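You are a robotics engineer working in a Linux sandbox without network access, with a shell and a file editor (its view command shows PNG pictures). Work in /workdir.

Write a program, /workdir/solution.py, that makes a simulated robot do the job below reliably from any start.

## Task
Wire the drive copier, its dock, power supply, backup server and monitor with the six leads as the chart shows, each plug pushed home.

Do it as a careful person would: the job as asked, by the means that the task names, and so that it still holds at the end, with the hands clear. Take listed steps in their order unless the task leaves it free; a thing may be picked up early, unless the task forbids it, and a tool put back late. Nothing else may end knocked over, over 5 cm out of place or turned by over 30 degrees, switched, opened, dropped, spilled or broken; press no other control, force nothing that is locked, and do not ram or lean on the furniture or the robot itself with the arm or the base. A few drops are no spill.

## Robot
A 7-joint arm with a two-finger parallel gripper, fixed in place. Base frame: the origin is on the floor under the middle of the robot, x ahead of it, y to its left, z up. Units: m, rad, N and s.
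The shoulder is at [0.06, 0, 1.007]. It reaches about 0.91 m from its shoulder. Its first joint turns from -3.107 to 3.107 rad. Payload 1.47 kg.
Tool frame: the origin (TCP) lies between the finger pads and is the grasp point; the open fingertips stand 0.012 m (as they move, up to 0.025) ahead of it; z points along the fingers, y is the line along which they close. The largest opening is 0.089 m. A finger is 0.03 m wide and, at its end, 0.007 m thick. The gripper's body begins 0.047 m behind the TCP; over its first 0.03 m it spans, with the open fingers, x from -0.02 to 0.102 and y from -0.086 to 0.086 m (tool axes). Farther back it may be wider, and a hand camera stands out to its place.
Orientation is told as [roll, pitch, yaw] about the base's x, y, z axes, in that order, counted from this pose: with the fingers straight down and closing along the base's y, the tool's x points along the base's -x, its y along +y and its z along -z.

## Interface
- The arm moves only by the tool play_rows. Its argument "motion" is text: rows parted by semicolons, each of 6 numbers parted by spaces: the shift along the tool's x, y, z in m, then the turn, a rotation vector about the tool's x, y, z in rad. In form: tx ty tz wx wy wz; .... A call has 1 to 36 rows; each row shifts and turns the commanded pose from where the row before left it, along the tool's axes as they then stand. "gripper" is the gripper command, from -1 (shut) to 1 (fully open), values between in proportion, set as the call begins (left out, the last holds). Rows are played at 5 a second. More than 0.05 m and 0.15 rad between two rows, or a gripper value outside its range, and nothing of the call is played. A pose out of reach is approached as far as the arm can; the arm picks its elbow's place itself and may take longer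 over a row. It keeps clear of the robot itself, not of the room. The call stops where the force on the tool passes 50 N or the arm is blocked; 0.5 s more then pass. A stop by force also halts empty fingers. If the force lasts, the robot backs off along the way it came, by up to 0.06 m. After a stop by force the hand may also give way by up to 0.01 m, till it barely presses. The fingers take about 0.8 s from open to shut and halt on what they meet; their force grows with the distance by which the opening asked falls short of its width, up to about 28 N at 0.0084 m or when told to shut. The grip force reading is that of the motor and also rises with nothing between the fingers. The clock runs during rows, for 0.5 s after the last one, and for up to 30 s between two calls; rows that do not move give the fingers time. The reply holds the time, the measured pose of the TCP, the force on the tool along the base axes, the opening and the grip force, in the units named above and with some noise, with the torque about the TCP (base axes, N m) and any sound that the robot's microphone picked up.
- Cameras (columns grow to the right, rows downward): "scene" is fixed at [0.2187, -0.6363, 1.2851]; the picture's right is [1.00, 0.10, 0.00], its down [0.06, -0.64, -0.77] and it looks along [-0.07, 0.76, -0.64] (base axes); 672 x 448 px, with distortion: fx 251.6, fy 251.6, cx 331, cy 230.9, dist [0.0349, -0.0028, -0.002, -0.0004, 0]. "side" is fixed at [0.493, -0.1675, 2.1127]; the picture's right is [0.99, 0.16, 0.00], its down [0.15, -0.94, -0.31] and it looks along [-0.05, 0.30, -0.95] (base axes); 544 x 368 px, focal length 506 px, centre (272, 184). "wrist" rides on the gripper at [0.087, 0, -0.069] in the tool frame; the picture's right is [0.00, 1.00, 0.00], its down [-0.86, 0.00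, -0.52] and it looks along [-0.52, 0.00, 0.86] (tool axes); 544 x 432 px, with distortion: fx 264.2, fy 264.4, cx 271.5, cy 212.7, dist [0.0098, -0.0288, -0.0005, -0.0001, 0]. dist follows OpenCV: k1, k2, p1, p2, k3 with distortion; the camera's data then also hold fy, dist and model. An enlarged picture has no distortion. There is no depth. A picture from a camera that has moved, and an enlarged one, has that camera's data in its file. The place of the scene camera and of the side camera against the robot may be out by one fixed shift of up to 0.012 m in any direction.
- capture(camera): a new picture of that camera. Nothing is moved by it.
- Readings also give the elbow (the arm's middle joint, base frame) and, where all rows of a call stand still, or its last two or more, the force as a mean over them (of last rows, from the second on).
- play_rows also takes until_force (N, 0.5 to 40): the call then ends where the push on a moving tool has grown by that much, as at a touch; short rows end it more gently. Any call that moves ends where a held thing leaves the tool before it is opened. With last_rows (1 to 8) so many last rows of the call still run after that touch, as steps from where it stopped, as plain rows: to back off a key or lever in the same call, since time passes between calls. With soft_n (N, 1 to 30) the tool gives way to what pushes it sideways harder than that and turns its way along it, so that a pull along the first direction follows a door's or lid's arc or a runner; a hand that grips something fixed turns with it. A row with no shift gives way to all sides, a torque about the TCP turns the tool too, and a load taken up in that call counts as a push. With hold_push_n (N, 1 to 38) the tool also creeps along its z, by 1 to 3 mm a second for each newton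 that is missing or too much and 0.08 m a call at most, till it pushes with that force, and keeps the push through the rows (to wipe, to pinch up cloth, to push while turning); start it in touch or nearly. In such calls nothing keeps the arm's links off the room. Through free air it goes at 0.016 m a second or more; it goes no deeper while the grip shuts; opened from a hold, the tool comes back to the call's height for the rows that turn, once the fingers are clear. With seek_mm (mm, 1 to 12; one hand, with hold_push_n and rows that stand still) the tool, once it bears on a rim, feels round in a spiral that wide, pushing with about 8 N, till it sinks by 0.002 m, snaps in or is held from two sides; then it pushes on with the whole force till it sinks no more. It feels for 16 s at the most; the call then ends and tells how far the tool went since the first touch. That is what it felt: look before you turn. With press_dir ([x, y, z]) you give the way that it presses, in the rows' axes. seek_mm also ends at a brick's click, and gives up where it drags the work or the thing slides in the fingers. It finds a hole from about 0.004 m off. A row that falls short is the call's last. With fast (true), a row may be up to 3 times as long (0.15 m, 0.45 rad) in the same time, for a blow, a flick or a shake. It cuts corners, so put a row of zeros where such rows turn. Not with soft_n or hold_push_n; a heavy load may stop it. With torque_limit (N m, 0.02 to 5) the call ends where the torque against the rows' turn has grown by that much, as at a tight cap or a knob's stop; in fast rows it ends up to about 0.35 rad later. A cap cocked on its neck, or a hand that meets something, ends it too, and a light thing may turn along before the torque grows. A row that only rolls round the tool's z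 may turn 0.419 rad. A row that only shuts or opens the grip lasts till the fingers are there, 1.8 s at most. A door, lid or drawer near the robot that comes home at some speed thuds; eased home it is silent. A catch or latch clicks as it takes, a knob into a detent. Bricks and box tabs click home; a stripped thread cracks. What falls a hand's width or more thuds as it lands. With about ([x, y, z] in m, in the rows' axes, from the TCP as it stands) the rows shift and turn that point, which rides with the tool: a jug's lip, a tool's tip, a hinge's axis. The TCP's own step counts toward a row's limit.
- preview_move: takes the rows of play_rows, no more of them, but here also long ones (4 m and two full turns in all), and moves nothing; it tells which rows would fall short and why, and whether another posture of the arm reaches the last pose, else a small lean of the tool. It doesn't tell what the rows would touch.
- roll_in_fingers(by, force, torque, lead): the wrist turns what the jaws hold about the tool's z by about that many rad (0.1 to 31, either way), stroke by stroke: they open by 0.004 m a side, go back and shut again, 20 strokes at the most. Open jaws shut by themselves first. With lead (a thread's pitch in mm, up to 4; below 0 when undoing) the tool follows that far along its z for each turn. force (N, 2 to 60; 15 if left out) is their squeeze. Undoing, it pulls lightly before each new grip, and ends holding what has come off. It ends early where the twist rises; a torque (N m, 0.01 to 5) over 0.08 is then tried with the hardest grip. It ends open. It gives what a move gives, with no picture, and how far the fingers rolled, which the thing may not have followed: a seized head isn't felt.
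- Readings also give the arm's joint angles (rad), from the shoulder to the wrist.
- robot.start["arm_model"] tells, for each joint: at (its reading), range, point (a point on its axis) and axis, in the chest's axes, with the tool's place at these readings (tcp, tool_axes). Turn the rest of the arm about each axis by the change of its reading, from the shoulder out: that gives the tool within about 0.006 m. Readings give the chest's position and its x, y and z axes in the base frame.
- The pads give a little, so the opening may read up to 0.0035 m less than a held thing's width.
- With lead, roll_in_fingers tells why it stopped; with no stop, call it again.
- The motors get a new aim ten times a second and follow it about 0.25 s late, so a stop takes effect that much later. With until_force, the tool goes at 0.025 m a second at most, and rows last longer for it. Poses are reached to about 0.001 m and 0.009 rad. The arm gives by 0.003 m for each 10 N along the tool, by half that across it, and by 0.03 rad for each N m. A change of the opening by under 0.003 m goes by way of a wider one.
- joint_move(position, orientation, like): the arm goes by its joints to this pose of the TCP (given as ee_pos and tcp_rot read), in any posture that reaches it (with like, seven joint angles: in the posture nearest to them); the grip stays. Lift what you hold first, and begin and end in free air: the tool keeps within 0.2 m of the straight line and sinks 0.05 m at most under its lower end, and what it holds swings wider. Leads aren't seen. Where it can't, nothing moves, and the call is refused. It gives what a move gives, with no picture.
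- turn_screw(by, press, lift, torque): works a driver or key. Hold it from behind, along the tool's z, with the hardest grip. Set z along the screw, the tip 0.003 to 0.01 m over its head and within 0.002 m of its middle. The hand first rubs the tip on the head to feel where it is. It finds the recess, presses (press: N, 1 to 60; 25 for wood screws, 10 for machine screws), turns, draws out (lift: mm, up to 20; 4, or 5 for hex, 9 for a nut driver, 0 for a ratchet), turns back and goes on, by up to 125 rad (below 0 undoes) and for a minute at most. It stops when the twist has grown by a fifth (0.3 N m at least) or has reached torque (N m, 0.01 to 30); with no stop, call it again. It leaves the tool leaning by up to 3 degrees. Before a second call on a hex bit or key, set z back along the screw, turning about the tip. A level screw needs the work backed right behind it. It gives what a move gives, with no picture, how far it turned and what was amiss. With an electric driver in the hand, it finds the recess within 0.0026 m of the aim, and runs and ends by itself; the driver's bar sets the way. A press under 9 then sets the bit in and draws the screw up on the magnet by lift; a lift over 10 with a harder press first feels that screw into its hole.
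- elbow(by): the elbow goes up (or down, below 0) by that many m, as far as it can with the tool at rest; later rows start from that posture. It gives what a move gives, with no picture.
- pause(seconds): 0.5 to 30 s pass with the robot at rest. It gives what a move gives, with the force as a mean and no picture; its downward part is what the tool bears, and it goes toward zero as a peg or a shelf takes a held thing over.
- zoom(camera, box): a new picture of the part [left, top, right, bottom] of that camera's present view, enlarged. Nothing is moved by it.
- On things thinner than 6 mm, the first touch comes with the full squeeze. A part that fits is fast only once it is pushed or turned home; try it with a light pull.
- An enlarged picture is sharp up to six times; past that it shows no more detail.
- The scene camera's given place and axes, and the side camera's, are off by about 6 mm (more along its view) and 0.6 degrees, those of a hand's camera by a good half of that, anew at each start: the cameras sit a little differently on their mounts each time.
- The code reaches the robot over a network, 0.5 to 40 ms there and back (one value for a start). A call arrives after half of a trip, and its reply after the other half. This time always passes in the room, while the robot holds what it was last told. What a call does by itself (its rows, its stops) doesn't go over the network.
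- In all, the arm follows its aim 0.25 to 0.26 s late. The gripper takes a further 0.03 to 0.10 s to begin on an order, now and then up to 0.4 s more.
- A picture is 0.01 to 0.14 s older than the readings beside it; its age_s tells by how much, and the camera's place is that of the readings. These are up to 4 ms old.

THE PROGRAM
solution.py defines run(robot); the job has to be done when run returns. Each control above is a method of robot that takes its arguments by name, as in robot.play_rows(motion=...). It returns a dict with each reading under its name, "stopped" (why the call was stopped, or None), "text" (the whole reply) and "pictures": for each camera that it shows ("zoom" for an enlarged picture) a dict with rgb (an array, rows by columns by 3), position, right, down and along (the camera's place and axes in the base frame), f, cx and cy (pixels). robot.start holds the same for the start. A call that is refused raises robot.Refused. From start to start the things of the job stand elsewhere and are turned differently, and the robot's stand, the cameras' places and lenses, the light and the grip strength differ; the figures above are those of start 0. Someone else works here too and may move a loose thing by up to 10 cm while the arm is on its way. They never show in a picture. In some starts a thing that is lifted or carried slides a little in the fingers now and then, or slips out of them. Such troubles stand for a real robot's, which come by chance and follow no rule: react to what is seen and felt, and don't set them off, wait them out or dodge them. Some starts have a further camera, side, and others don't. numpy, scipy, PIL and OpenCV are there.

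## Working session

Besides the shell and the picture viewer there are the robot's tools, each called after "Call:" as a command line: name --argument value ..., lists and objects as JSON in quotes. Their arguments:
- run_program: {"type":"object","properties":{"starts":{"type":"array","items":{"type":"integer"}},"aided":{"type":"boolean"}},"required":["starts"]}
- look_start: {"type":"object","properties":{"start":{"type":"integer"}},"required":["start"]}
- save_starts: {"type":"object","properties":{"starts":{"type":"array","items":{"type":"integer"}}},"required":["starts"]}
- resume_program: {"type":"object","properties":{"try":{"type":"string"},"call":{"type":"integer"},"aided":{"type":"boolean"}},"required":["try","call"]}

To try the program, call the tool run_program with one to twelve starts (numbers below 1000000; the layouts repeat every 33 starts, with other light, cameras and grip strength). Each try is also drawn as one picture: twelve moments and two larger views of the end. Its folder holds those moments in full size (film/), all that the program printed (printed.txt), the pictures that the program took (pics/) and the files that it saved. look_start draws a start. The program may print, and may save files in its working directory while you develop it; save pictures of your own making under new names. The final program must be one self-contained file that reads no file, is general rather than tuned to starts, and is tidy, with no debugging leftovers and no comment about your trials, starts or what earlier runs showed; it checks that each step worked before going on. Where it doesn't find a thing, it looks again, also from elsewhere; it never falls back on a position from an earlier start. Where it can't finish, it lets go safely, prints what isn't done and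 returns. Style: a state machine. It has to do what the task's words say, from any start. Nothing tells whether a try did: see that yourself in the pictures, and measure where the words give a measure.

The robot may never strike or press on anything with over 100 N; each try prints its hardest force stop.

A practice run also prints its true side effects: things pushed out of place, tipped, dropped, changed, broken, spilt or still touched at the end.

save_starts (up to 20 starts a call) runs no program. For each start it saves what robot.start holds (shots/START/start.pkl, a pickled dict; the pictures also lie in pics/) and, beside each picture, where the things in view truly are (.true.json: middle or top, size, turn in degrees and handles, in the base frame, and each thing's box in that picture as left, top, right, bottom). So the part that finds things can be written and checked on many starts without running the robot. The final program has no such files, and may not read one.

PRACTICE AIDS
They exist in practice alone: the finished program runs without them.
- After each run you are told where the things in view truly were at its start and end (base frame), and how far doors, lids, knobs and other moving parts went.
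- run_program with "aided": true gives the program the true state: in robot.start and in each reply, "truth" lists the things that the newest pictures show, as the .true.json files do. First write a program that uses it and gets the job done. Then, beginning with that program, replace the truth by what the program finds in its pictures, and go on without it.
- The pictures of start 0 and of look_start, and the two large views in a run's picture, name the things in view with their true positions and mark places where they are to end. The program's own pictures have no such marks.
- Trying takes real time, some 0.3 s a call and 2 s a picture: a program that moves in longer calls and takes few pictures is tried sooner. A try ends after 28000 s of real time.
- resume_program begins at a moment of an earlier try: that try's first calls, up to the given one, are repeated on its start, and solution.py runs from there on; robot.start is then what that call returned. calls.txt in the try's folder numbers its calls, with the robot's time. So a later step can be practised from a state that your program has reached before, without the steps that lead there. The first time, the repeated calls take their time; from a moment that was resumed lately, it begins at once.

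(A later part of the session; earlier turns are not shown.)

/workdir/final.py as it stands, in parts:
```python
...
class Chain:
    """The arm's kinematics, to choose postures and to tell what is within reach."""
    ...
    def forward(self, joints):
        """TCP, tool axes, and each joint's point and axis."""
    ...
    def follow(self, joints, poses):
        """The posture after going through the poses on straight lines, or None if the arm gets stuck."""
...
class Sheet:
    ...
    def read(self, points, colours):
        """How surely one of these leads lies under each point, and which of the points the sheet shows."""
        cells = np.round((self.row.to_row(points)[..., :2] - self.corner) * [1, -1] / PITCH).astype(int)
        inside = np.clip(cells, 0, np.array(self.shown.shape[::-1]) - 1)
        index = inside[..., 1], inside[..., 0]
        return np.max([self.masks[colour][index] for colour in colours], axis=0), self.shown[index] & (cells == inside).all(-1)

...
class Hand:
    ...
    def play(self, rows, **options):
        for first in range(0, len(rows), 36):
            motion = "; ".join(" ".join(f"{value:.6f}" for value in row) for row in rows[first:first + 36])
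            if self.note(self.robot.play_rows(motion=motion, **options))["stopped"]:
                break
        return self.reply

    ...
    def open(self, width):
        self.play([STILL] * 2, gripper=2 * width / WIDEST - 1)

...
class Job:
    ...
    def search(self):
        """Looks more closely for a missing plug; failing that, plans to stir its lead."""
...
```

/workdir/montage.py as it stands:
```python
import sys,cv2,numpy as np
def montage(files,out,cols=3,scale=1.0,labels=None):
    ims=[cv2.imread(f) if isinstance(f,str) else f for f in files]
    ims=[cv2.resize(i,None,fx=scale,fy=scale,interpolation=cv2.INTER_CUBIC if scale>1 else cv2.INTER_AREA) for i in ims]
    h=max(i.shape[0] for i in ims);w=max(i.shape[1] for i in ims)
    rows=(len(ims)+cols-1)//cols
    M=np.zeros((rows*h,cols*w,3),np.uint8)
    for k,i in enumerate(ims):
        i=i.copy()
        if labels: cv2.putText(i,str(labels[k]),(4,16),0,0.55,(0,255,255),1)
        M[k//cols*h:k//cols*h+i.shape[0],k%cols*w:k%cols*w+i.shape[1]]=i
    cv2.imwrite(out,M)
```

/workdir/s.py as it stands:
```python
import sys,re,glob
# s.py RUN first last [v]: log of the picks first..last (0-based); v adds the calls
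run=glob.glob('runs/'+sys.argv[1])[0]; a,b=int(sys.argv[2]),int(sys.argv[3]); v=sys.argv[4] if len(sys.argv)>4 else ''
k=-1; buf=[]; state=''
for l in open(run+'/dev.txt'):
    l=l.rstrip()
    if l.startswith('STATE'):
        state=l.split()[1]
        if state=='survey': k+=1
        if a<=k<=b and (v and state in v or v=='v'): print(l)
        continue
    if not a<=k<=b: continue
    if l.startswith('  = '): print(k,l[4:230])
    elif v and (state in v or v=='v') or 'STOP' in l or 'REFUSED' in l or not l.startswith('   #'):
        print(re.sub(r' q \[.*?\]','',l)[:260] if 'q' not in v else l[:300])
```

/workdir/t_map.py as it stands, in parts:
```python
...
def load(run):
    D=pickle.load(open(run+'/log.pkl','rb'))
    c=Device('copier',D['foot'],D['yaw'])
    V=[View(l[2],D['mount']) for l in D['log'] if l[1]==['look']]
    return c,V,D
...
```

View /workdir/v/a.png

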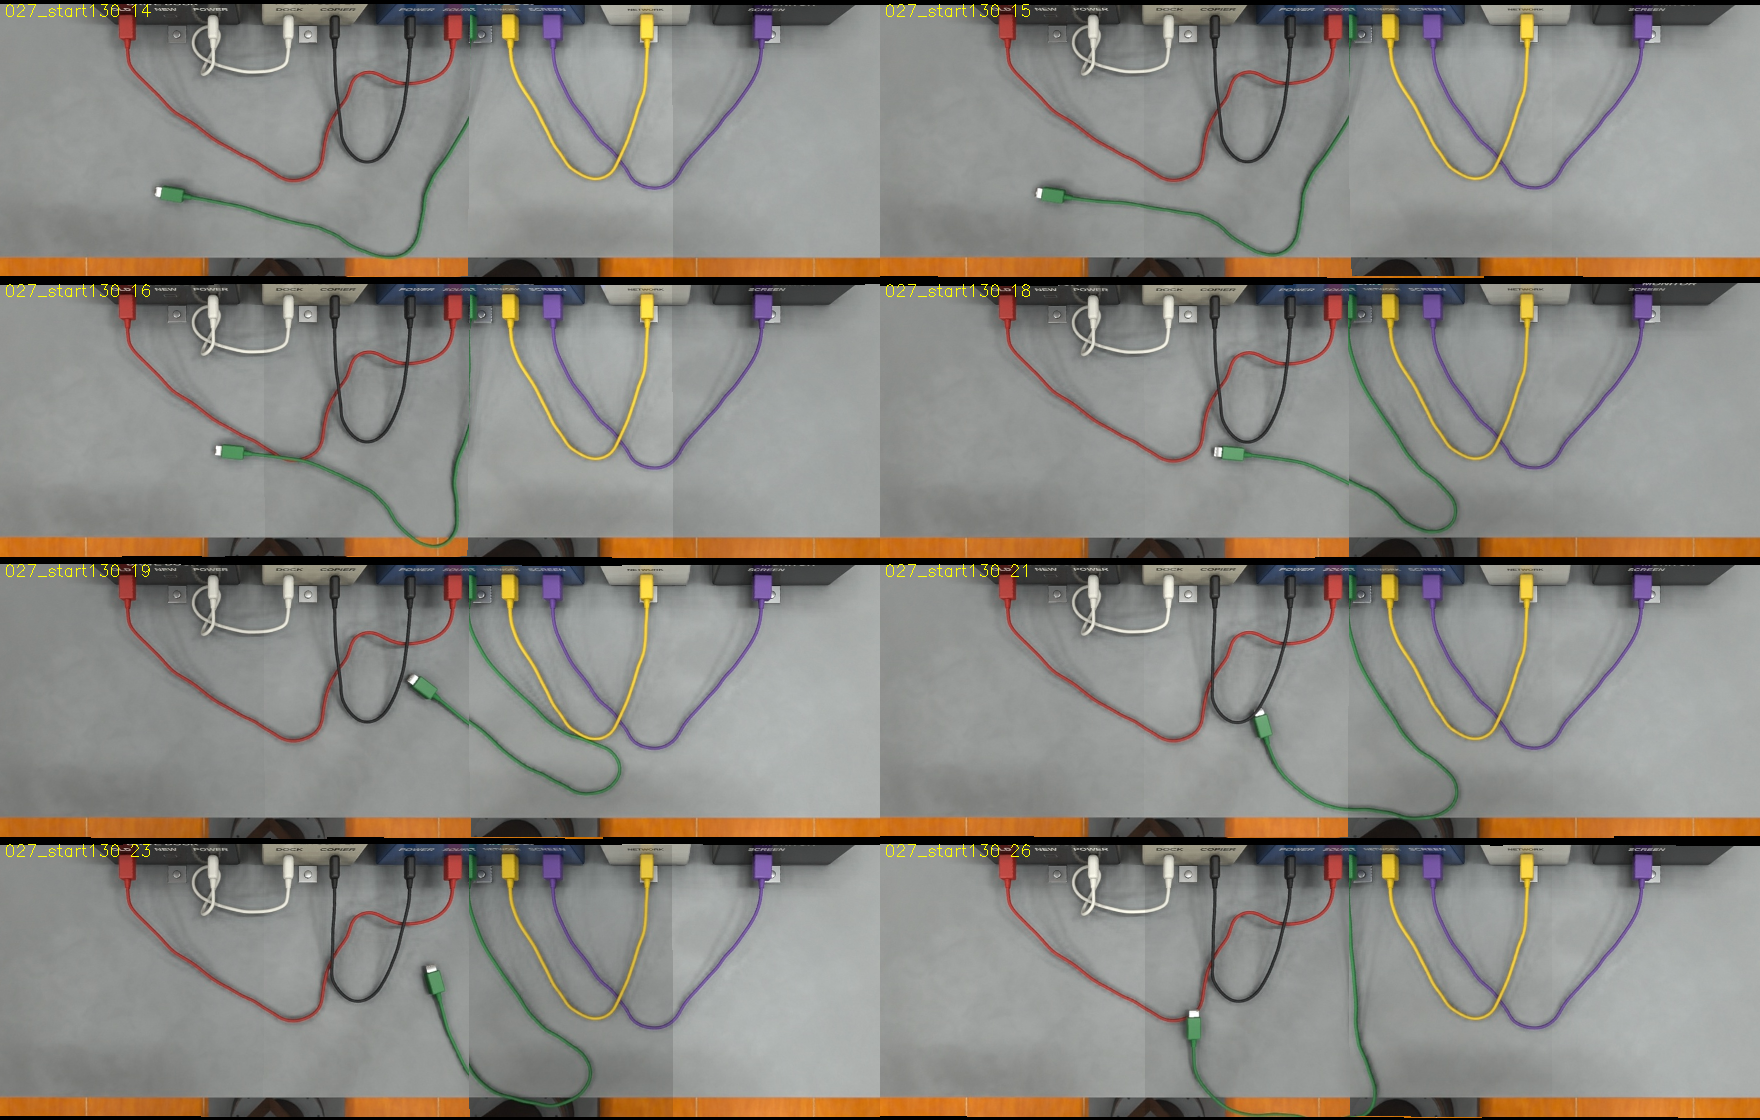

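```bash
cd /workdir && for k in 14 19 23; do python3 s.py 027_start130 $k $k carry,alignq | grep "#" | cut -c1-330 | sed 's/play_rows //; s/ F \[[^]]*\]//'; done; python3 s.py 027_start130 26 26 carry,alignq | grep "#" | cut -c1-230 | sed 's/play_rows //; s/ F \[[^]]*\]//'
```

```text
STATE carry #577 pic 117 real 1193
   #578 move<goes<carry t 915.9 p [0.1547, 0.3555, 0.7845] w 0.0172 q [ 0.2  0.1  0.9  2.7  1.6  0.6 -2.6]
   #579 move<goes<carry t 918.2 p [0.1549, 0.3571, 0.8257] w 0.0172 q [ 0.2 -0.2  0.9  2.7  1.5  0.8 -2.4]
   #580 move<goes<carry t 922.4 p [0.2086, 0.4263, 0.8232] w 0.0172 q [-0.4 -0.5  1.8  2.5  3.1  0.3 -2.5]  ["out of reach, approached as far as the arm can: row 10 (row 10: the arm would meet the robot's body; short by 0.01 m and 0.122 rad)"]
   #581 move<goes<carry t 923.1 p [0.2088, 0.4261, 0.8232] w 0.0172 q [-0.4 -0.5  1.8  2.5  3.1  0.3 -2.5]  ["out of reach, approached as far as the arm can: row 1 (row 1: the arm would meet the robot's body; short by 0.01 m and 0.14 rad)"]
   #584 move<put_back t 931.4 p [0.1548, 0.3555, 0.7704] w 0.0172 q [ 0.   0.2  1.   2.7  1.6  0.5 -2.7] STOP
STATE carry #732 pic 147 real 1518
   #733 move<goes<carry t 1147.6 p [0.4283, 0.1901, 0.7848] w 0.0171 q [-0.1  0.3  0.2  2.4  1.1  0.8 -2.5]
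   #734 move<goes<carry t 1150.0 p [0.4293, 0.1905, 0.8233] w 0.0171 q [-0.1  0.2  0.2  2.4  1.1  0.9 -2.4]
   #735 move<goes<carry t 1163.0 p [0.246, 0.4115, 0.8213] w 0.0171 q [-0.5 -0.6  1.8  2.5  3.   0.2 -2.3]  ["out of reach, approached as far as the arm can: row 16 (row 16: the arm would meet the robot's body; short by 0.019 m and 0.052 rad)"]
   #736 move<goes<carry t 1163.7 p [0.246, 0.4114, 0.8213] w 0.0171 q [-0.5 -0.6  1.8  2.5  3.   0.2 -2.3]  ["out of reach, approached as far as the arm can: row 1 (row 1: the arm would meet the robot's body; short by 0.019 m and 0.052 rad)"]
STATE carry #855 pic 170 real 1773
   #856 move<goes<carry t 1374.6 p [0.4145, 0.1693, 0.7841] w 0.0168 q [-0.5  0.1  0.8  2.7  2.   0.5 -2.7]
   #857 move<goes<carry t 1376.9 p [0.4128, 0.1695, 0.8245] w 0.0168 q [-0.5 -0.1  0.8  2.7  1.8  0.6 -2.4]
   #858 move<goes<carry t 1388.5 p [0.2552, 0.3941, 0.8223] w 0.0168 q [-0.5 -0.6  1.8  2.5  3.   0.2 -2.3]  ["out of reach, approached as far as the arm can: row 15 (row 15: the arm would meet the robot's body; short by 0.017 m and 0.017 rad)"]
   #859 move<goes<carry t 1389.3 p [0.255, 0.3943, 0.8223] w 0.0168 q [-0.5 -0.6  1.8  2.5  3.   0.2 -2.3]  ["out of reach, approached as far as the arm can: row 1 (row 1: the arm would meet the robot's body; short by 0.02 m and 0.017 rad)"]
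STATE carry #932 pic 185 real 1960
   #933 move<goes<carry t 1507.4 p [0.2632, 0.2412, 0.7857] w 0.0172 q [-0.1 -0.4  1.3  2.9  2.8  0.3 -2.3]
   #934 move<goes<carry t 1509.7 p [0.2644, 0.2416, 0.8251] w 0.0172 q [ 0.3 -0.4  1.   2.9  2.6  0.1 -2.1]
   #935 move<goes<carry t 1518.6 p [0.2241, 0.4413, 0.8242] w 0.0172 q [-0.7 -0.5  2.2  2.2  2.6 -0.1 -1.8]
STATE align #935 pic 185 real 1990
   #936 move<goes<align t 1521.4 p [0.2546, 0.4749, 0.7986] w 0.0172 q [-1.  -0.6  2.3  2.1  2.6 -0.1 -1.7]
   #938 zoom look<measure_in_hand<_m<align pic 185
   #939 move<goes<align t 1524.0 p [0.2686, 0.4878, 0.7984] w 0.0172 q [-1.1 -0.6  2.4  2.1  2.5 -0.1 -1.7]
   #940 press<push t 1529.0 p [0.2783, 0.4976, 0.7959] w 0.0172 q [-1.3 -0.6  2.7  2.   2.4 -0.2 -1.7] STOP ['the tool went since the first touch: [0.0067, 0.0074, -0.0012]', 'heard: snap', 'stopped in
```

```bash
cd /workdir && grep "out of reach" runs/027*/dev.txt | sed -E 's/runs.027_start//; s/.dev.txt: *#/ /; s/ play_rows//; s/ t [0-9.]+ p \[[^]]*\] F \[[^]]*\] w [0-9.]+//; s/out of reach, approached as far as the arm can: row [0-9]+ \(row [0-9]+: //' | cut -c1-170 | awk '!s[$1 $3 int($2/4)]++' | head -30; grep -h REFUSED runs/027*/dev.txt | cut -c1-130 | sort | uniq -c; python3 -c "
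import pickle;print(pickle.load(open('shots/107/start.pkl','rb'))['arm_model']['range'])"
```

```text
122 408 move<rise<swing_to<swing q [ 0.4  1.2 -0.5  0.4 -0.1  2.2  2.4]  ['the arm is stretched; short by 0.031 m and 0.0 rad)']
122 614 move<rise<swing_to<swing q [-0.4  1.2  0.3  0.4  0.4  1.9 -2. ]  ['the arm is stretched; short by 0.031 m and 0.0 rad)']
123 709 move<goes<carry q [-0.6 -0.1  1.3  2.8  2.3  0.5 -3.1]  ["the arm would meet the robot's body; short by 0.015 m and 0.0 rad)"]
123 713 move<let_go<give_up q [-0.6 -0.1  1.2  2.8  2.2  0.5 -3. ]  ["the arm would meet the robot's body; short by 0.013 m and 0.0 rad)"]
127 89 move<rise<swing_to<swing q [ 0.7  1.1 -0.3  0.4  0.1  2.4  2.9]  ['the arm is stretched; short by 0.021 m and 0.0 rad)']
129 395 move<rise<swing_to<swing q [ 0.2  1.1  0.6  0.4 -0.4  2.5 -3. ]  ['the arm is stretched; short by 0.005 m and 0.0 rad)']
129 448 press<push q [-0.1  1.4  0.   0.5  0.6  1.  -1.2] STOP ['the arm is stretched; short by 0.0 m and 0.0 rad)', 'the tool went since the first touch: [0.0067, 0.0061
130 234 move<rise<swing_to<swing q [ 1.5  1.2 -0.7  0.4  0.6  2.4  3.1]  ['joint 7 at its end (1 is at the shoulder); short by 0.022 m and 0.0 rad)']
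130 580 move<goes<carry q [-0.4 -0.5  1.8  2.5  3.1  0.3 -2.5]  ["the arm would meet the robot's body; short by 0.01 m and 0.122 rad)"]
130 642 move<goes<carry q [-0.1 -0.4  1.5  2.7  2.9  0.3 -2.5]  ["the arm would meet the robot's body; short by 0.003 m and 0.07 rad)"]
130 735 move<goes<carry q [-0.5 -0.6  1.8  2.5  3.   0.2 -2.3]  ["the arm would meet the robot's body; short by 0.019 m and 0.052 rad)"]
130 736 move<goes<carry q [-0.5 -0.6  1.8  2.5  3.   0.2 -2.3]  ["the arm would meet the robot's body; short by 0.019 m and 0.052 rad)"]
130 793 move<goes<carry q [-0.5 -0.6  1.8  2.4  3.   0.1 -2.3]  ["the arm would meet the robot's body; short by 0.017 m and 0.035 rad)"]
130 858 move<goes<carry q [-0.5 -0.6  1.8  2.5  3.   0.2 -2.3]  ["the arm would meet the robot's body; short by 0.017 m and 0.017 rad)"]
     27    REFUSED joint_move joint_move<swing_to<swing<perch it found no way there; nothing moved
      2    REFUSED joint_move joint_move<swing_to<swing<view_front it found no way there; nothing moved
[[-3.05433, 3.05433], [-2.02458, 2.05949], [-3.05433, 3.05433], [-0.05236, 3.15905], [-3.05433, 3.05433], [-1.65806, 3.10669], [-3.05433, 3.05433]]
```

```bash
cd /workdir && export OMP_NUM_THREADS=1 OPENBLAS_NUM_THREADS=1; python3 s.py 027_start123 9 24 | grep -v "loose\|chose\|REFUSED\|press<\|nose\|inhand" | grep -v "^1[89]\|^2[12]" | cut -c1-150 | sed 's/play_rows //; s/ p \[.*\] F/ F/'; python3 p.py 027_start123 s 9,10,11,13,15,17,20,23
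```

```text
9 plan tilt 15 skew 0 roll 0 flip 1 along 0 open 15 cost 0.0 pull at (24 -267) by (-156 156)
   #386 move<grasp t 634.8 F [-0.4, 1.1, 1.8] w 0.0148 STOP
   #391 move<pull_cable t 653.6 F [0.4, 1.1, 1.5] w 0.003 STOP
10 no plug or no plan black (-140.2 -100.4 6.5) yaw 4 pitch -0 roll -0 fit 0.57
11 by_body limit 6.1 tangle 0.17 True 0s
11 plug black (-124.9 -169.2 5.4) yaw -159 pitch -2 roll -0 fit 0.93
11 plan tilt 53 skew 12 roll 0 flip 0 along -9 open 28 cost 2.7 direct
11 grasp failed w 17.0 dz -0.2
12 plug black (-123.9 -169.1 4.8) yaw -154 pitch -1 roll 0 fit 0.97
12 plan tilt 53 skew 12 roll 0 flip 0 along -9 open 28 cost 4.3 direct
12 grasp failed w 16.6 dz 1.0
13 by_body limit 4.7 tangle 0.29 True 1s
13 plug black (-125.3 -170.9 12.7) yaw -154 pitch -22 roll 25 fit 0.89
13 plan tilt 30 skew 0 roll 0 flip 0 along -12 open 24 cost 2.3 direct
13 grasp failed w 16.7 dz -1.4
14 by_body limit 4.0 tangle 0.26 False 0s
14 plug black (-125.9 -171.5 12.5) yaw -154 pitch -22 roll 26 fit 0.89
14 plan tilt 30 skew 0 roll 0 flip 1 along 0 open 15 cost 2.9 pull at (-147 -130) by (-110 0)
   #514 move<grasp t 823.2 F [-0.2, -0.4, 0.3] w 0.0153 STOP
15 by_body limit 6.5 tangle 0.30 False 1s
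15 by_body limit inf tangle 0.30 True 1s
15 plug black (-241.3 -171.0 5.1) yaw 161 pitch 1 roll -0 fit 1.00
15 plan tilt 30 skew 0 roll 0 flip 0 along -12 open 22 cost 5.3 direct
   #538 move<grasp t 863.2 F [0.4, 0.5, 1.4] w 0.0226 STOP
15 grasp failed w 16.7 dz 3.2
16 by_body limit 5.8 tangle 0.30 False 1s
16 by_body limit inf tangle 0.30 True 3s
16 plug black (-241.8 -171.2 5.5) yaw 161 pitch 0 roll -0 fit 0.99
16 plan tilt 45 skew 0 roll 0 flip 1 along 7 open 22 cost 5.8 via black (-110.0 -175.0 6.0) yaw 0 pitch 0 roll 0 fit 0.99
17 plug black (-115.8 -172.2 8.9) yaw 36 pitch -0 roll -42 fit 0.90
17 plan tilt 45 skew 12 roll 0 flip 0 along -10 open 33 cost 1.3 direct
17 grasp failed w 0.0 dz 7.7
20 by_body limit 5.1 tangle 0.30 True 0s
20 plug black (-115.7 -170.0 8.5) yaw 39 pitch 1 roll -41 fit 0.88
20 plan tilt 38 skew 0 roll 0 flip 0 along -11 open 27 cost 2.4 direct
   #711 move<put_back t 1114.2 F [0.1, 0.5, 0.1] w 0.0124 STOP
23 by_body limit 1.4 tangle 0.30 False 0s
23 plug black (-116.8 -170.8 8.4) yaw 39 pitch 1 roll -38 fit 0.88
23 plan tilt 30 skew 0 roll 0 flip 0 along 0 open 15 cost 1.9 pull at (-82 -198) by (57 57)
   #814 move<grasp t 1282.1 F [0.3, -0.5, 0.9] w 0.0147 STOP
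24 plug black (-71.2 -139.5 10.1) yaw 76 pitch -2 roll -37 fit 0.88
24 plan tilt 45 skew 0 roll 0 flip 0 along -10 open 26 cost 0.6 direct
   #852 move<grasp t 1339.7 F [0.5, -0.4, 0.9] w 0.0269 STOP
```

View /workdir/v/a.png

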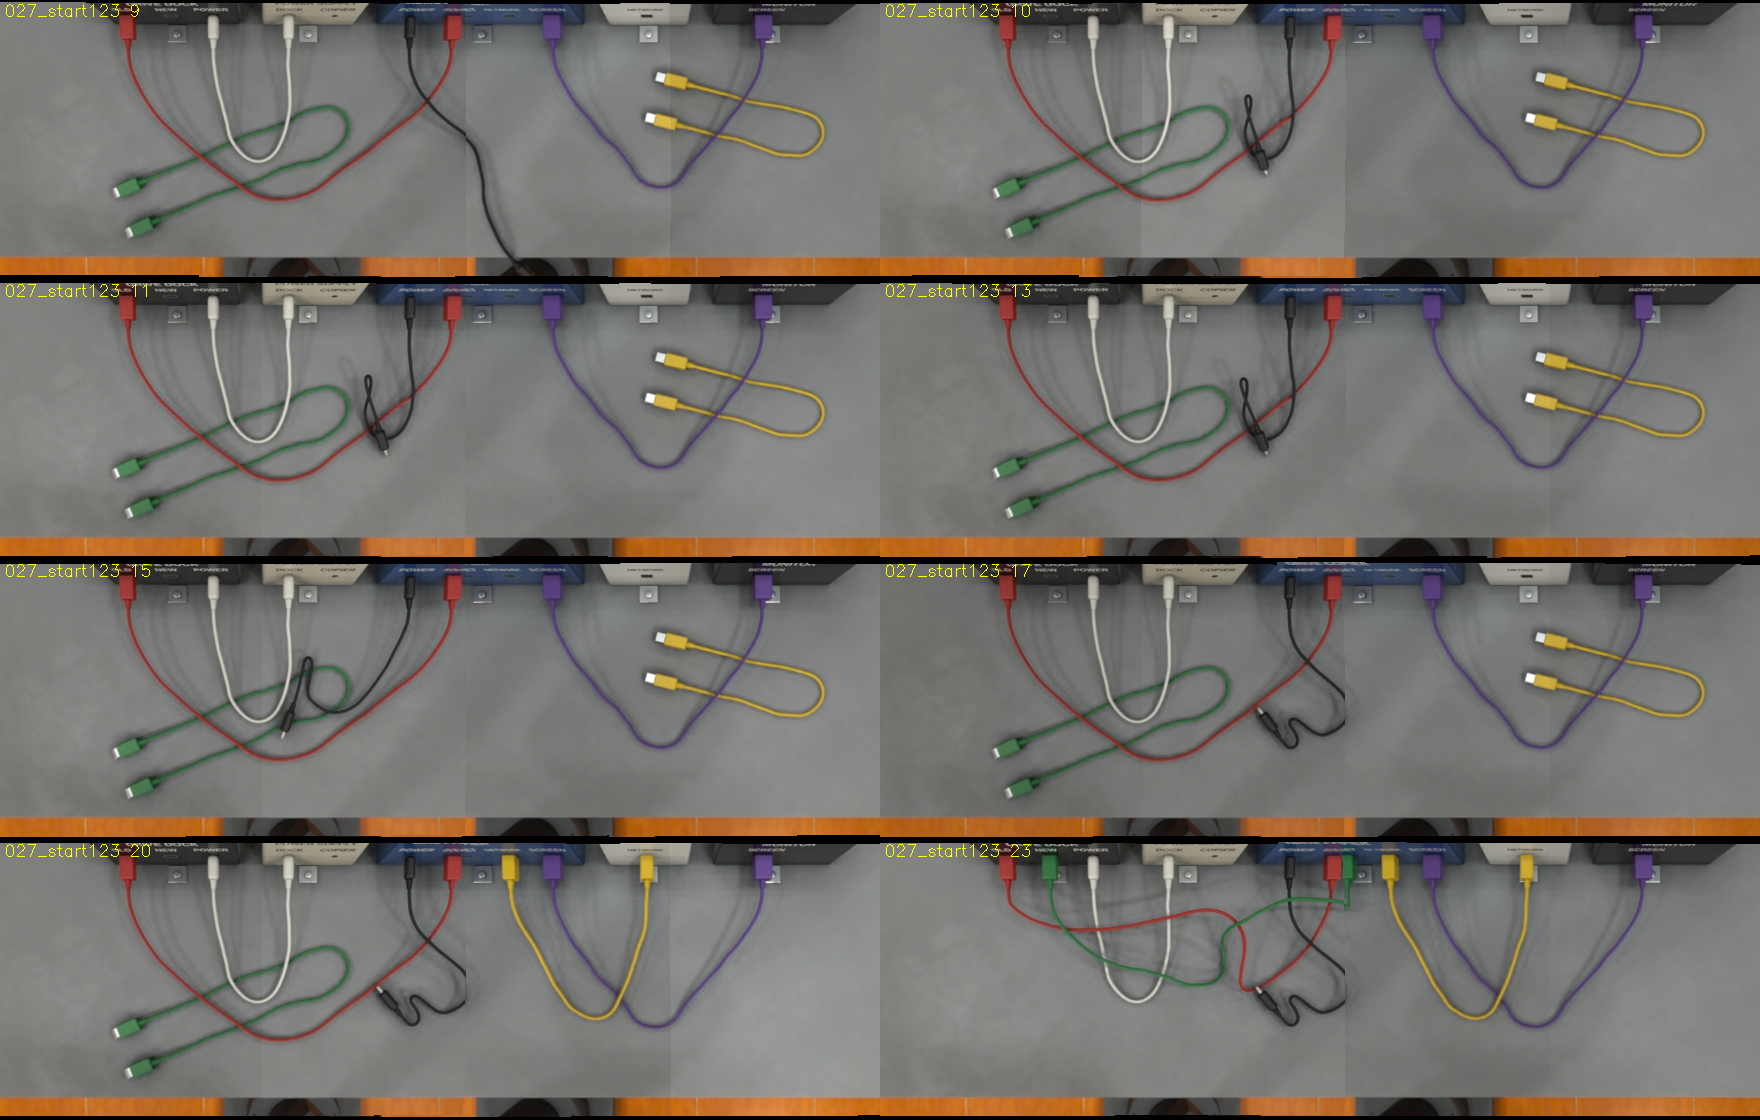

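```bash
cd /workdir && f() { python3 s.py $1 $2 $2 $3 | grep -v "loose\|chose\|REFUSED\|zoom\|STATE" | sed 's/play_rows //; s/the tool went since the first touch/went/' | cut -c1-$4; }; f 027_start123 17 grasp 170; echo; f 027_start125 0 push,give_up 230; echo; f 027_start124 13 grasp,carry,put_back 140; echo; f 027_start129 1 push 200
```

```text
17 plug black (-115.8 -172.2 8.9) yaw 36 pitch -0 roll -42 fit 0.90
17 plan tilt 45 skew 12 roll 0 flip 0 along -10 open 33 cost 1.3 direct
   #597 open<grasp t 954.8 p [0.4639, 0.22, 0.8533] F [-0.2, -0.4, 1.0] w 0.0328
   #598 move<rise<swing_to<swing t 955.7 p [0.4655, 0.2176, 0.9199] F [0.3, -0.3, -0.1] w 0.0328
   #599 joint_move joint_move<swing_to<swing<grasp t 958.0 p [0.3214, 0.2303, 0.9204] F [-0.1, -0.2, 0.6] w 0.0328
   #600 move<grasp t 960.4 p [0.3201, 0.2316, 0.798] F [-0.7, 0.2, -0.5] w 0.0328
   #601 move<grasp t 962.7 p [0.3217, 0.2298, 0.7771] F [-1.0, -0.7, 0.2] w 0.0328
   #602 grasp t 964.8 p [0.3258, 0.2313, 0.7827] F [1.8, -0.5, 14.6] w 0.0
17 grasp failed w 0.0 dz 7.7

0 plug purple (206.2 -194.0 9.2) yaw 109 pitch -1 roll 26 fit 0.91
0 plan tilt 45 skew 0 roll 0 flip 0 along -10 open 33 cost 0.3 direct
0 inhand vs held: d (2.8 0.0 -4.3) pitch 2.6 fit 0.94 w 21.6
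   #91 press<push t 131.5 p [0.7503, 0.093, 0.8089] F [0.1, -0.2, -0.2] w 0.0 STOP ['went: [0.0014, 0.0117, 0.0052]', 'stopped in row 3: the held thing left the tool; the commanded pose is now the measured one']
   #92 press<rock_home<_r<push t 133.0 p [0.7545, 0.0947, 0.8083] F [-27.9, -12.9, 7.5] w 0.0
   #93 press<rock_home<_r<push t 137.8 p [0.7554, 0.0937, 0.8073] F [-26.6, -13.6, 6.3] w 0.0
0 rock from -0.8 False
   #94 move<push t 139.7 p [0.7501, 0.0927, 0.8089] F [0.1, 0.2, -0.4] w 0.0
   #95 move<push t 141.2 p [0.7416, 0.0803, 0.8067] F [-0.1, -0.5, 0.3] w 0.0
0 nose (-4.7 -14.7 1.6) -> give_up
   #96 open<let_go<give_up t 142.6 p [0.7416, 0.0803, 0.8067] F [0.0, -0.5, 0.2] w 0.0326
   #97 move<let_go<give_up t 144.3 p [0.7417, 0.0794, 0.8777] F [0.1, -0.1, 1.1] w 0.0326

13 plug yellow (99.9 -126.5 10.4) yaw 28 pitch 0 roll 3 fit 0.84 side
13 plan tilt 38 skew 0 roll 0 flip 0 along 0 open 24 cost 3.3 via yellow (145.0 -115.0 22.5) yaw 0 pitch 0 roll 50 fit 0.84 side
   #538 open<grasp t 884.0 p [0.3311, -0.2528, 0.8514] F [0.2, -1.0, 0.1] w 0.024
   #539 move<rise<swing_to<swing t 885.5 p [0.3297, -0.2524, 0.9795] F [-0.1, -0.8, -0.4] w 0.024
   #540 joint_move joint_move<swing_to<swing<grasp t 890.0 p [0.3978, -0.3772, 0.9802] F [-0.3, -0.1, -0.3] w 0.024
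   #541 move<swing_to<swing<grasp t 890.9 p [0.3973, -0.3763, 0.9195] F [-0.5, 0.3, -0.1] w 0.024
   #542 move<grasp t 893.0 p [0.3976, -0.3769, 0.8037] F [0.0, 0.1, 0.9] w 0.024
   #543 move<grasp t 895.5 p [0.3984, -0.3771, 0.7795] F [-0.5, 0.8, -0.4] w 0.024
   #544 grasp t 897.5 p [0.3985, -0.3771, 0.7795] F [0.2, -0.1, 0.5] w 0.0148
13 grasp failed w 14.8 dz 1.0
13 plan tilt 38 skew 0 roll 0 flip 0 along 0 open 24 cost 3.3 via yellow (25.0 -115.0 6.5) yaw 0 pitch 0 roll 0 fit 0.84
   #545 move<goes<carry t 899.5 p [0.3987, -0.3768, 0.7942] F [-0.2, 0.0, 0.7] w 0.0148
   #546 move<goes<carry t 901.7 p [0.3982, -0.3764, 0.8293] F [0.0, -0.4, 0.4] w 0.0148
   #547 move<goes<carry t 905.3 p [0.4088, -0.3096, 0.8285] F [1.1, -1.3, -1.5] w 0.0148 STOP
   #548 move<put_back t 908.8 p [0.3963, -0.3776, 0.8305] F [-0.1, 0.5, 0.0] w 0.0148
   #549 move<put_back t 911.0 p [0.399, -0.3769, 0.7942] F [-0.4, -0.4, -1.0] w 0.0148
   #550 move<put_back t 912.6 p [0.3996, -0.3773, 0.7794] F [-2.0, -0.2, 1.0] w 0.0148 STOP

1 plug red (-208.4 -139.7 9.5) yaw 50 pitch 2 roll -36 fit 0.86
1 plan tilt 45 skew 0 roll 0 flip 0 along -10 open 31 cost 0.5 direct
1 inhand vs held: d (0.7 0.0 -2.9) pitch 2.0 fit 0.91 w 17.6
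   #120 press<push t 203.4 p [0.582, 0.2587, 0.7992] F [-14.3, 2.2, 3.7] w 0.0176  ['went: [0.0061, 0.003, 0.001]']
   #121 press<rock_home<_r<push t 205.0 p [0.5852, 0.2627, 0.795] F [-27.4, -6.4, 4.6] w 0.018
   #122 press<rock_home<_r<push t 209.7 p [0.5851, 0.263, 0.795] F [-30.5, -8.6, 4.7] w 0.018
1 rock from 1.6 False
   #123 move<push t 211.4 p [0.5847, 0.2619, 0.7988] F [-3.7, 10.9, -3.3] w 0.0177
   #124 move<push t 213.1 p [0.5757, 0.2374, 0.7974] F [0.7, -0.9, -0.7] w 0.017
1 nose (13.7 -21.7 -3.3) -> align
1 inhand vs held: d (-6.5 0.0 -1.7) pitch -1.7 fit 0.95 w 17.0
   #129 press<push t 234.9 p [0.5824, 0.2658, 0.7997] F [-9.9, -9.3, 1.7] w 0.017  ['went: [0.0013, 0.0041, -0.0012]']
   #130 press<rock_home<_r<push t 236.4 p [0.5824, 0.2659, 0.7998] F [-22.7, -17.3, 7.2] w 0.017
   #131 press<rock_home<_r<push t 241.1 p [0.5826, 0.2657, 0.7995] F [-22.4, -18.1, 7.3] w 0.0166
1 rock from 3.2 False
   #132 move<push t 242.8 p [0.5809, 0.2649, 0.8017] F [6.7, 1.5, -4.6] w 0.0171
   #133 move<push t 244.6 p [0.5654, 0.251, 0.8] F [0.5, 0.1, -0.2] w 0.0171
1 nose (-3.0 -26.0 -3.0) -> align
1 inhand vs held: d (-0.4 0.0 -0.1) pitch -0.5 fit 0.93 w 17.1
   #138 press<push t 265.5 p [0.5844, 0.2631, 0.7989] F [-7.1, -2.1, 5.6] w 0.0171  ['went: [0.0036, 0.0037, 0.002]']
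   #139 press<rock_home<_r<push t 267.0 p [0.5845, 0.2632, 0.7991] F [-24.5, -12.5, 13.3] w 0.0171
   #140 press<rock_home<_r<push t 271.7 p [0.5847, 0.263, 0.7968] F [-24.4, -13.4, 10.6] w 0.0171
1 rock from 2.6 False
   #141 move<push t 273.4 p [0.5806, 0.2569, 0.7958] F [-0.4, 0.2, -1.2] w 0.0171
   #142 move<push t 274.9 p [0.5707, 0.2488, 0.7977] F [-0.5, 0.1, -0.5] w 0.0171
1 nose (-0.0 -22.9 -4.1) -> align
1 inhand vs held: d (-1.5 0.0 -0.4) pitch 0.8 fit 0.94 w 17.1
   #147 press<push t 296.0 p [0.5825, 0.2652, 0.7987] F [-0.2, -6.0, 4.3] w 0.0167  ['went: [0.0018, 0.0037, -0.0052]']
   #148 press<rock_home<_r<push t 297.5 p [0.5827, 0.2653, 0.7988] F [-21.0, -18.7, 12.4] w 0.0167
   #149 press<rock_home<_r<push t 302.3 p [0.5827, 0.2653, 0.7984] F [-19.3, -18.3, 11.7] w 0.0167
1 rock from 4.6 False
   #150 move<push t 304.0 p [0.5749, 0.2644, 0.7969] F [-1.0, 0.1, 1.1] w 0.0167
   #151 move<push t 305.5 p [0.5692, 0.2507, 0.7978] F [-0.1, -0.1, 0.4] w 0.0167
1 nose (-0.3 -24.5 -4.5) -> rethink
1 plan tilt 45 skew 0 roll 0 flip 0 along -10 open 31 cost 0.5 via red (-50.0 -115.0 5.5) yaw 0 pitch 0 roll 0 fit 0.95
```

```bash
cd /workdir && export OMP_NUM_THREADS=1 OPENBLAS_NUM_THREADS=1; cat > t_follow.py <<'E'
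from p import *
import re
np.set_printoptions(precision=1,suppress=True)
rows=[]
for run in sorted(glob.glob('runs/'+sys.argv[1])):
    n=int(run.split('start')[1]); ch=Chain(pickle.load(open('shots/%d/start.pkl'%(n%33),'rb')))
    t=open(run+'/dev.txt').read()
    for k,part in enumerate(t.split('STATE survey')[1:]):
        Q=[(np.array([float(x) for x in re.search(r' q \[(.*?)\]',l)[1].split()]),'out of reach' in l) for l in part.split('\n') if re.search('goes<carry|goes<align|press<push',l)]
        if Q:
            q=np.array([x for x,_ in Q]); e=[ch.forward(x)[2][[3,5]]-ch.shoulder for x in q]
            rows.append((np.abs(q[:,4]).max(),np.abs(q[:,2]).max(),n,k,any(b for _,b in Q),q[0],q[-1],e[-1]))
rows.sort(key=lambda r:-r[0])
for r in rows[:22]: print(r[2],r[3],'SHORT' if r[4] else '     ',r[5],r[6],'elbow',(r[7][0]*100).round(),'wrist',(r[7][1]*100).round())
print(len(rows),np.histogram([r[0] for r in rows],[0,1,1.5,2,2.3,2.6,3.2])[0],np.histogram([r[1] for r in rows],[0,0.5,1,1.2,1.5,3.2])[0])
E
python3 t_follow.py '027*'
```

```text
120 10       [ 0.9  0.6  0.3  2.   0.7  0.8 -2.2] [ 2.   0.8 -0.6  1.6  3.  -0.4 -2.2] elbow [-7. 23. 17.] wrist [ 0. 54.  2.]
124 17       [-0.2 -0.1  0.1  2.8  0.8  0.9 -2.6] [-1.6 -0.5  2.   2.4  2.7  0.1 -2. ] elbow [ 5. 16. 25.] wrist [31. 16.  1.]
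126 2       [ 0.7  0.7  0.5  1.8  1.   0.4 -2. ] [ 1.4  0.6 -0.5  1.9  2.7  0.2 -2.4] elbow [ 6. 20. 22.] wrist [26. 40.  1.]
126 14       [ 0.9  0.7  0.2  1.6  0.5  1.3 -2.4] [ 1.7  1.1 -0.4  1.   2.8 -0.5 -2. ] elbow [-2. 28.  9.] wrist [ 4. 62.  0.]
128 10       [ 0.4  0.6  0.1  1.8  0.2  1.4 -2.9] [ 1.3  0.7 -0.2  1.5  2.7 -0.3 -2.4] elbow [ 7. 22. 19.] wrist [22. 50.  6.]
130 14 SHORT [ 0.2  0.1  0.9  2.7  1.6  0.6 -2.6] [-0.4 -0.5  1.8  2.5  3.1  0.3 -2.5] elbow [-12.  11.  25.] wrist [ 3. 32.  2.]
119 5       [-0.3  0.4  0.6  2.2 -0.   1.3 -2.8] [-1.3 -0.5  2.2  2.3  2.5  0.3 -2.2] elbow [-0. 17. 24.] wrist [21. 31.  1.]
120 5       [ 0.   0.4  0.4  2.3  1.1  0.8 -2.4] [ 0.8  0.3 -0.   2.3  3.   0.3 -3. ] elbow [10. 10. 26.] wrist [26. 27.  1.]
123 8       [-0.7  0.6  0.6  2.   0.2  1.2 -2.5] [ 1.6  0.4 -0.8  2.3  2.7  0.3 -2.4] elbow [ 3. 15. 26.] wrist [25. 29.  2.]
123 24       [-0.6  0.3  0.9  2.5  0.9  0.7 -2.8] [-1.  -0.7  2.1  2.3  2.7  0.3 -2.1] elbow [-7. 20. 21.] wrist [14. 35. -2.]
124 2       [-0.9  0.2  0.9  2.7  1.1  0.7 -2.6] [-1.3 -0.9  2.   2.4  2.7  0.2 -1.6] elbow [-2. 25. 17.] wrist [26. 24. -5.]
124 3       [-0.9  0.8  0.1  1.5  0.3  1.6 -2.7] [-0.1  0.1  0.1  2.5  3.   0.2 -3. ] elbow [ 8. -0. 29.] wrist [32. -0.  3.]
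125 3       [ 0.7  0.5  0.4  2.1  1.2  0.6 -2.2] [ 0.8  0.4 -0.1  2.1  2.9  0.2 -2.9] elbow [12. 11. 25.] wrist [33. 28.  2.]
127 10       [ 0.6  0.7 -0.1  1.7 -0.3  1.4  2.7] [ 0.5  0.6  0.2  1.9 -2.6  0.1  2.4] elbow [18. 11. 21.] wrist [37. 29. -1.]
130 19 SHORT [-0.1  0.3  0.2  2.4  1.1  0.8 -2.5] [-0.5 -0.6  1.8  2.5  3.   0.2 -2.3] elbow [-13.  13.  24.] wrist [ 6. 32.  1.]
130 21 SHORT [-0.5 -0.1  0.8  2.8  1.9  0.7 -2.6] [-0.5 -0.6  1.8  2.4  3.   0.1 -2.3] elbow [-13.  13.  24.] wrist [ 6. 35.  3.]
130 23 SHORT [-0.5  0.1  0.8  2.7  2.   0.5 -2.7] [-0.5 -0.6  1.8  2.5  3.   0.2 -2.3] elbow [-13.  13.  24.] wrist [ 6. 32.  1.]
124 5       [-0.1  0.4 -0.2  2.2 -0.6  1.2  2.9] [ 0.3  0.1 -0.2  2.5 -2.8  0.2  2.9] elbow [ 8.  1. 29.] wrist [32.  3.  3.]
125 6       [ 1.6  0.5 -0.8  2.2  0.7  1.3 -3. ] [ 1.7  0.7 -0.3  1.7  2.5 -0.3 -1.9] elbow [-1. 23. 19.] wrist [ 5. 51.  0.]
129 8       [-0.4  0.7  0.7  1.8 -0.4  1.6 -2.8] [ 0.7  0.4  0.1  2.   2.8  0.1 -2.9] elbow [12. 11. 25.] wrist [32. 32.  5.]
130 9       [-0.3  0.3  0.2  2.3  0.7  1.1 -2.6] [ 0.3  0.3  0.3  2.2  2.8  0.2 -3. ] elbow [12.  5. 27.] wrist [34. 22.  4.]
130 16 SHORT [-0.2  0.2  1.   2.6  1.1  0.6 -2.5] [-0.1 -0.4  1.5  2.7  2.9  0.3 -2.5] elbow [-10.   6.  27.] wrist [ 4. 27.  2.]
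182 [24 31 24 26 30 47] [102  48   8   7  17]
```

```bash
cd /workdir && export OMP_NUM_THREADS=1 OPENBLAS_NUM_THREADS=1; cat > t_follow2.py <<'E'
from p import *
import re
np.set_printoptions(precision=1,suppress=True)
err=[]
for run in sorted(glob.glob('runs/'+sys.argv[1])):
    n=int(run.split('start')[1]); ch=Chain(pickle.load(open('shots/%d/start.pkl'%(n%33),'rb')))
    t=open(run+'/dev.txt').read()
    for k,part in enumerate(t.split('STATE survey')[1:]):
        Q=[(np.array([float(x) for x in re.search(r' q \[(.*?)\]',l)[1].split()]),'out of reach' in l) for l in part.split('\n') if re.search('goes<carry',l)][:3]
        if len(Q)==3:
            poses=[ch.forward(x)[:2] for x,_ in Q[1:]]; q=ch.follow(Q[0][0],poses)
            e=np.inf if q is None else np.abs(q-Q[-1][0]).max(); err.append(e)
            if Q[-1][1] or e>1.0: print(n,k,'SHORT'*Q[-1][1],Q[0][0],Q[-1][0],q, None if q is None else ((ch.forward(q)[2][3]-ch.shoulder)*100).round())
print(np.histogram(err,[0,0.2,0.4,0.7,1,2,99,np.inf])[0])
E
python3 t_follow2.py '027*' | tail -22 | cut -c1-170
```

```text
119 2  [-0.5  0.3  0.9  2.6  1.8  0.4 -2.4] [ 0.3  0.9  1.2  2.6  0.9 -1.4 -0.8] [-0.5 -0.8  1.8  2.4  2.9  0.1 -2. ] [-17.  14.  20.]
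120 5  [ 0.   0.4  0.4  2.3  1.1  0.8 -2.4] [ 0.2  0.   0.5  2.6  3.   0.3 -3. ] None None
120 7  [-0.4  0.4  0.8  2.4  0.8  0.7 -2.4] [ 0.1  0.6  1.   2.8  0.6 -1.1 -0.5] None None
121 2  [ 0.8  0.7  0.5  1.9  1.4  0.4 -2.3] [ 1.3  0.9  0.6  1.9  1.1 -1.2 -0.6] [ 2.6  1.2 -1.1  1.7  2.9 -0.2 -1.5] [-21.  19.   9.]
122 3  [ 0.8  1.2  0.1  1.  -2.4 -1.2  1. ] [ 0.   1.3  1.5  2.4 -2.4  1.4  1.8] [ 1.4  0.5  0.2  2.3  1.  -0.8 -0.4] [ 2. 19. 23.]
123 5  [ 0.1  0.4  0.6  2.3  0.1  1.3 -2.8] [ 0.7  0.7  0.9  2.5  1.  -1.2 -0.5] None None
124 7  [ 1.3 -0.8 -2.   2.2 -0.6  1.5 -2.6] [ 1.3 -1.2 -1.7  3.   0.5 -1.1 -1.5] None None
126 2  [ 0.7  0.7  0.5  1.8  1.   0.4 -2. ] [ 1.4  0.3 -0.5  2.3  3.1  0.3 -2.9] None None
126 6  [ 0.2  0.9  0.2  1.5 -2.2 -0.8  1. ] [ 1.6  0.5 -0.1  2.3  1.  -0.5 -0.4] [-0.   1.1  1.4  2.3 -2.2  1.1  1.7] [27.  5. 12.]
127 10  [ 0.6  0.7 -0.1  1.7 -0.3  1.4  2.7] [ 0.5  0.3  0.3  2.2 -3.   0.2  2.9] None None
128 4  [ 0.2  0.5  0.4  2.1  1.2  0.7 -2.3] [ 0.8  0.9  0.8  2.1  1.1 -1.1 -0.9] None None
128 6  [ 0.3  0.8  0.1  1.7 -2.3 -0.8  1.2] [ 1.2  0.4 -0.2  2.6  0.1 -0.6  0.1] [-0.4  0.9  1.3  2.4 -2.3  0.7  1.7] [23. -5. 18.]
128 17  [ 0.8  0.3  0.3  2.4  1.5  0.6 -2.5] [ 0.5  1.   1.1  2.2  0.9 -1.2 -1. ] None None
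130 1  [ 0.1  1.   0.3  1.4 -2.7 -1.2  0.8] [ 0.4  0.3  0.7  2.9  0.5 -0.8 -0.3] None None
130 14 SHORT [ 0.2  0.1  0.9  2.7  1.6  0.6 -2.6] [-0.4 -0.5  1.8  2.5  3.1  0.3 -2.5] [-0.3 -0.7  1.8  2.5  2.9  0.3 -2.1] [-17.  11.  22.]
130 16 SHORT [-0.2  0.2  1.   2.6  1.1  0.6 -2.5] [-0.1 -0.4  1.5  2.7  2.9  0.3 -2.5] [-0.1 -0.5  1.6  2.7  2.8  0.3 -2.3] [-14.   7.  25.]
130 19 SHORT [-0.1  0.3  0.2  2.4  1.1  0.8 -2.5] [-0.5 -0.6  1.8  2.5  3.   0.2 -2.3] [-0.5 -0.7  1.8  2.5  2.9  0.2 -2.1] [-15.  13.  22.]
130 21 SHORT [-0.5 -0.1  0.8  2.8  1.9  0.7 -2.6] [-0.5 -0.6  1.8  2.4  3.   0.1 -2.3] [-0.5 -0.6  1.8  2.4  2.9  0.1 -2.1] [-14.  13.  23.]
130 23 SHORT [-0.5  0.1  0.8  2.7  2.   0.5 -2.7] [-0.5 -0.6  1.8  2.5  3.   0.2 -2.3] [-0.5 -0.7  1.8  2.5  2.9  0.2 -2.1] [-14.  13.  22.]
[149  11   5   2   1   4   9]
```

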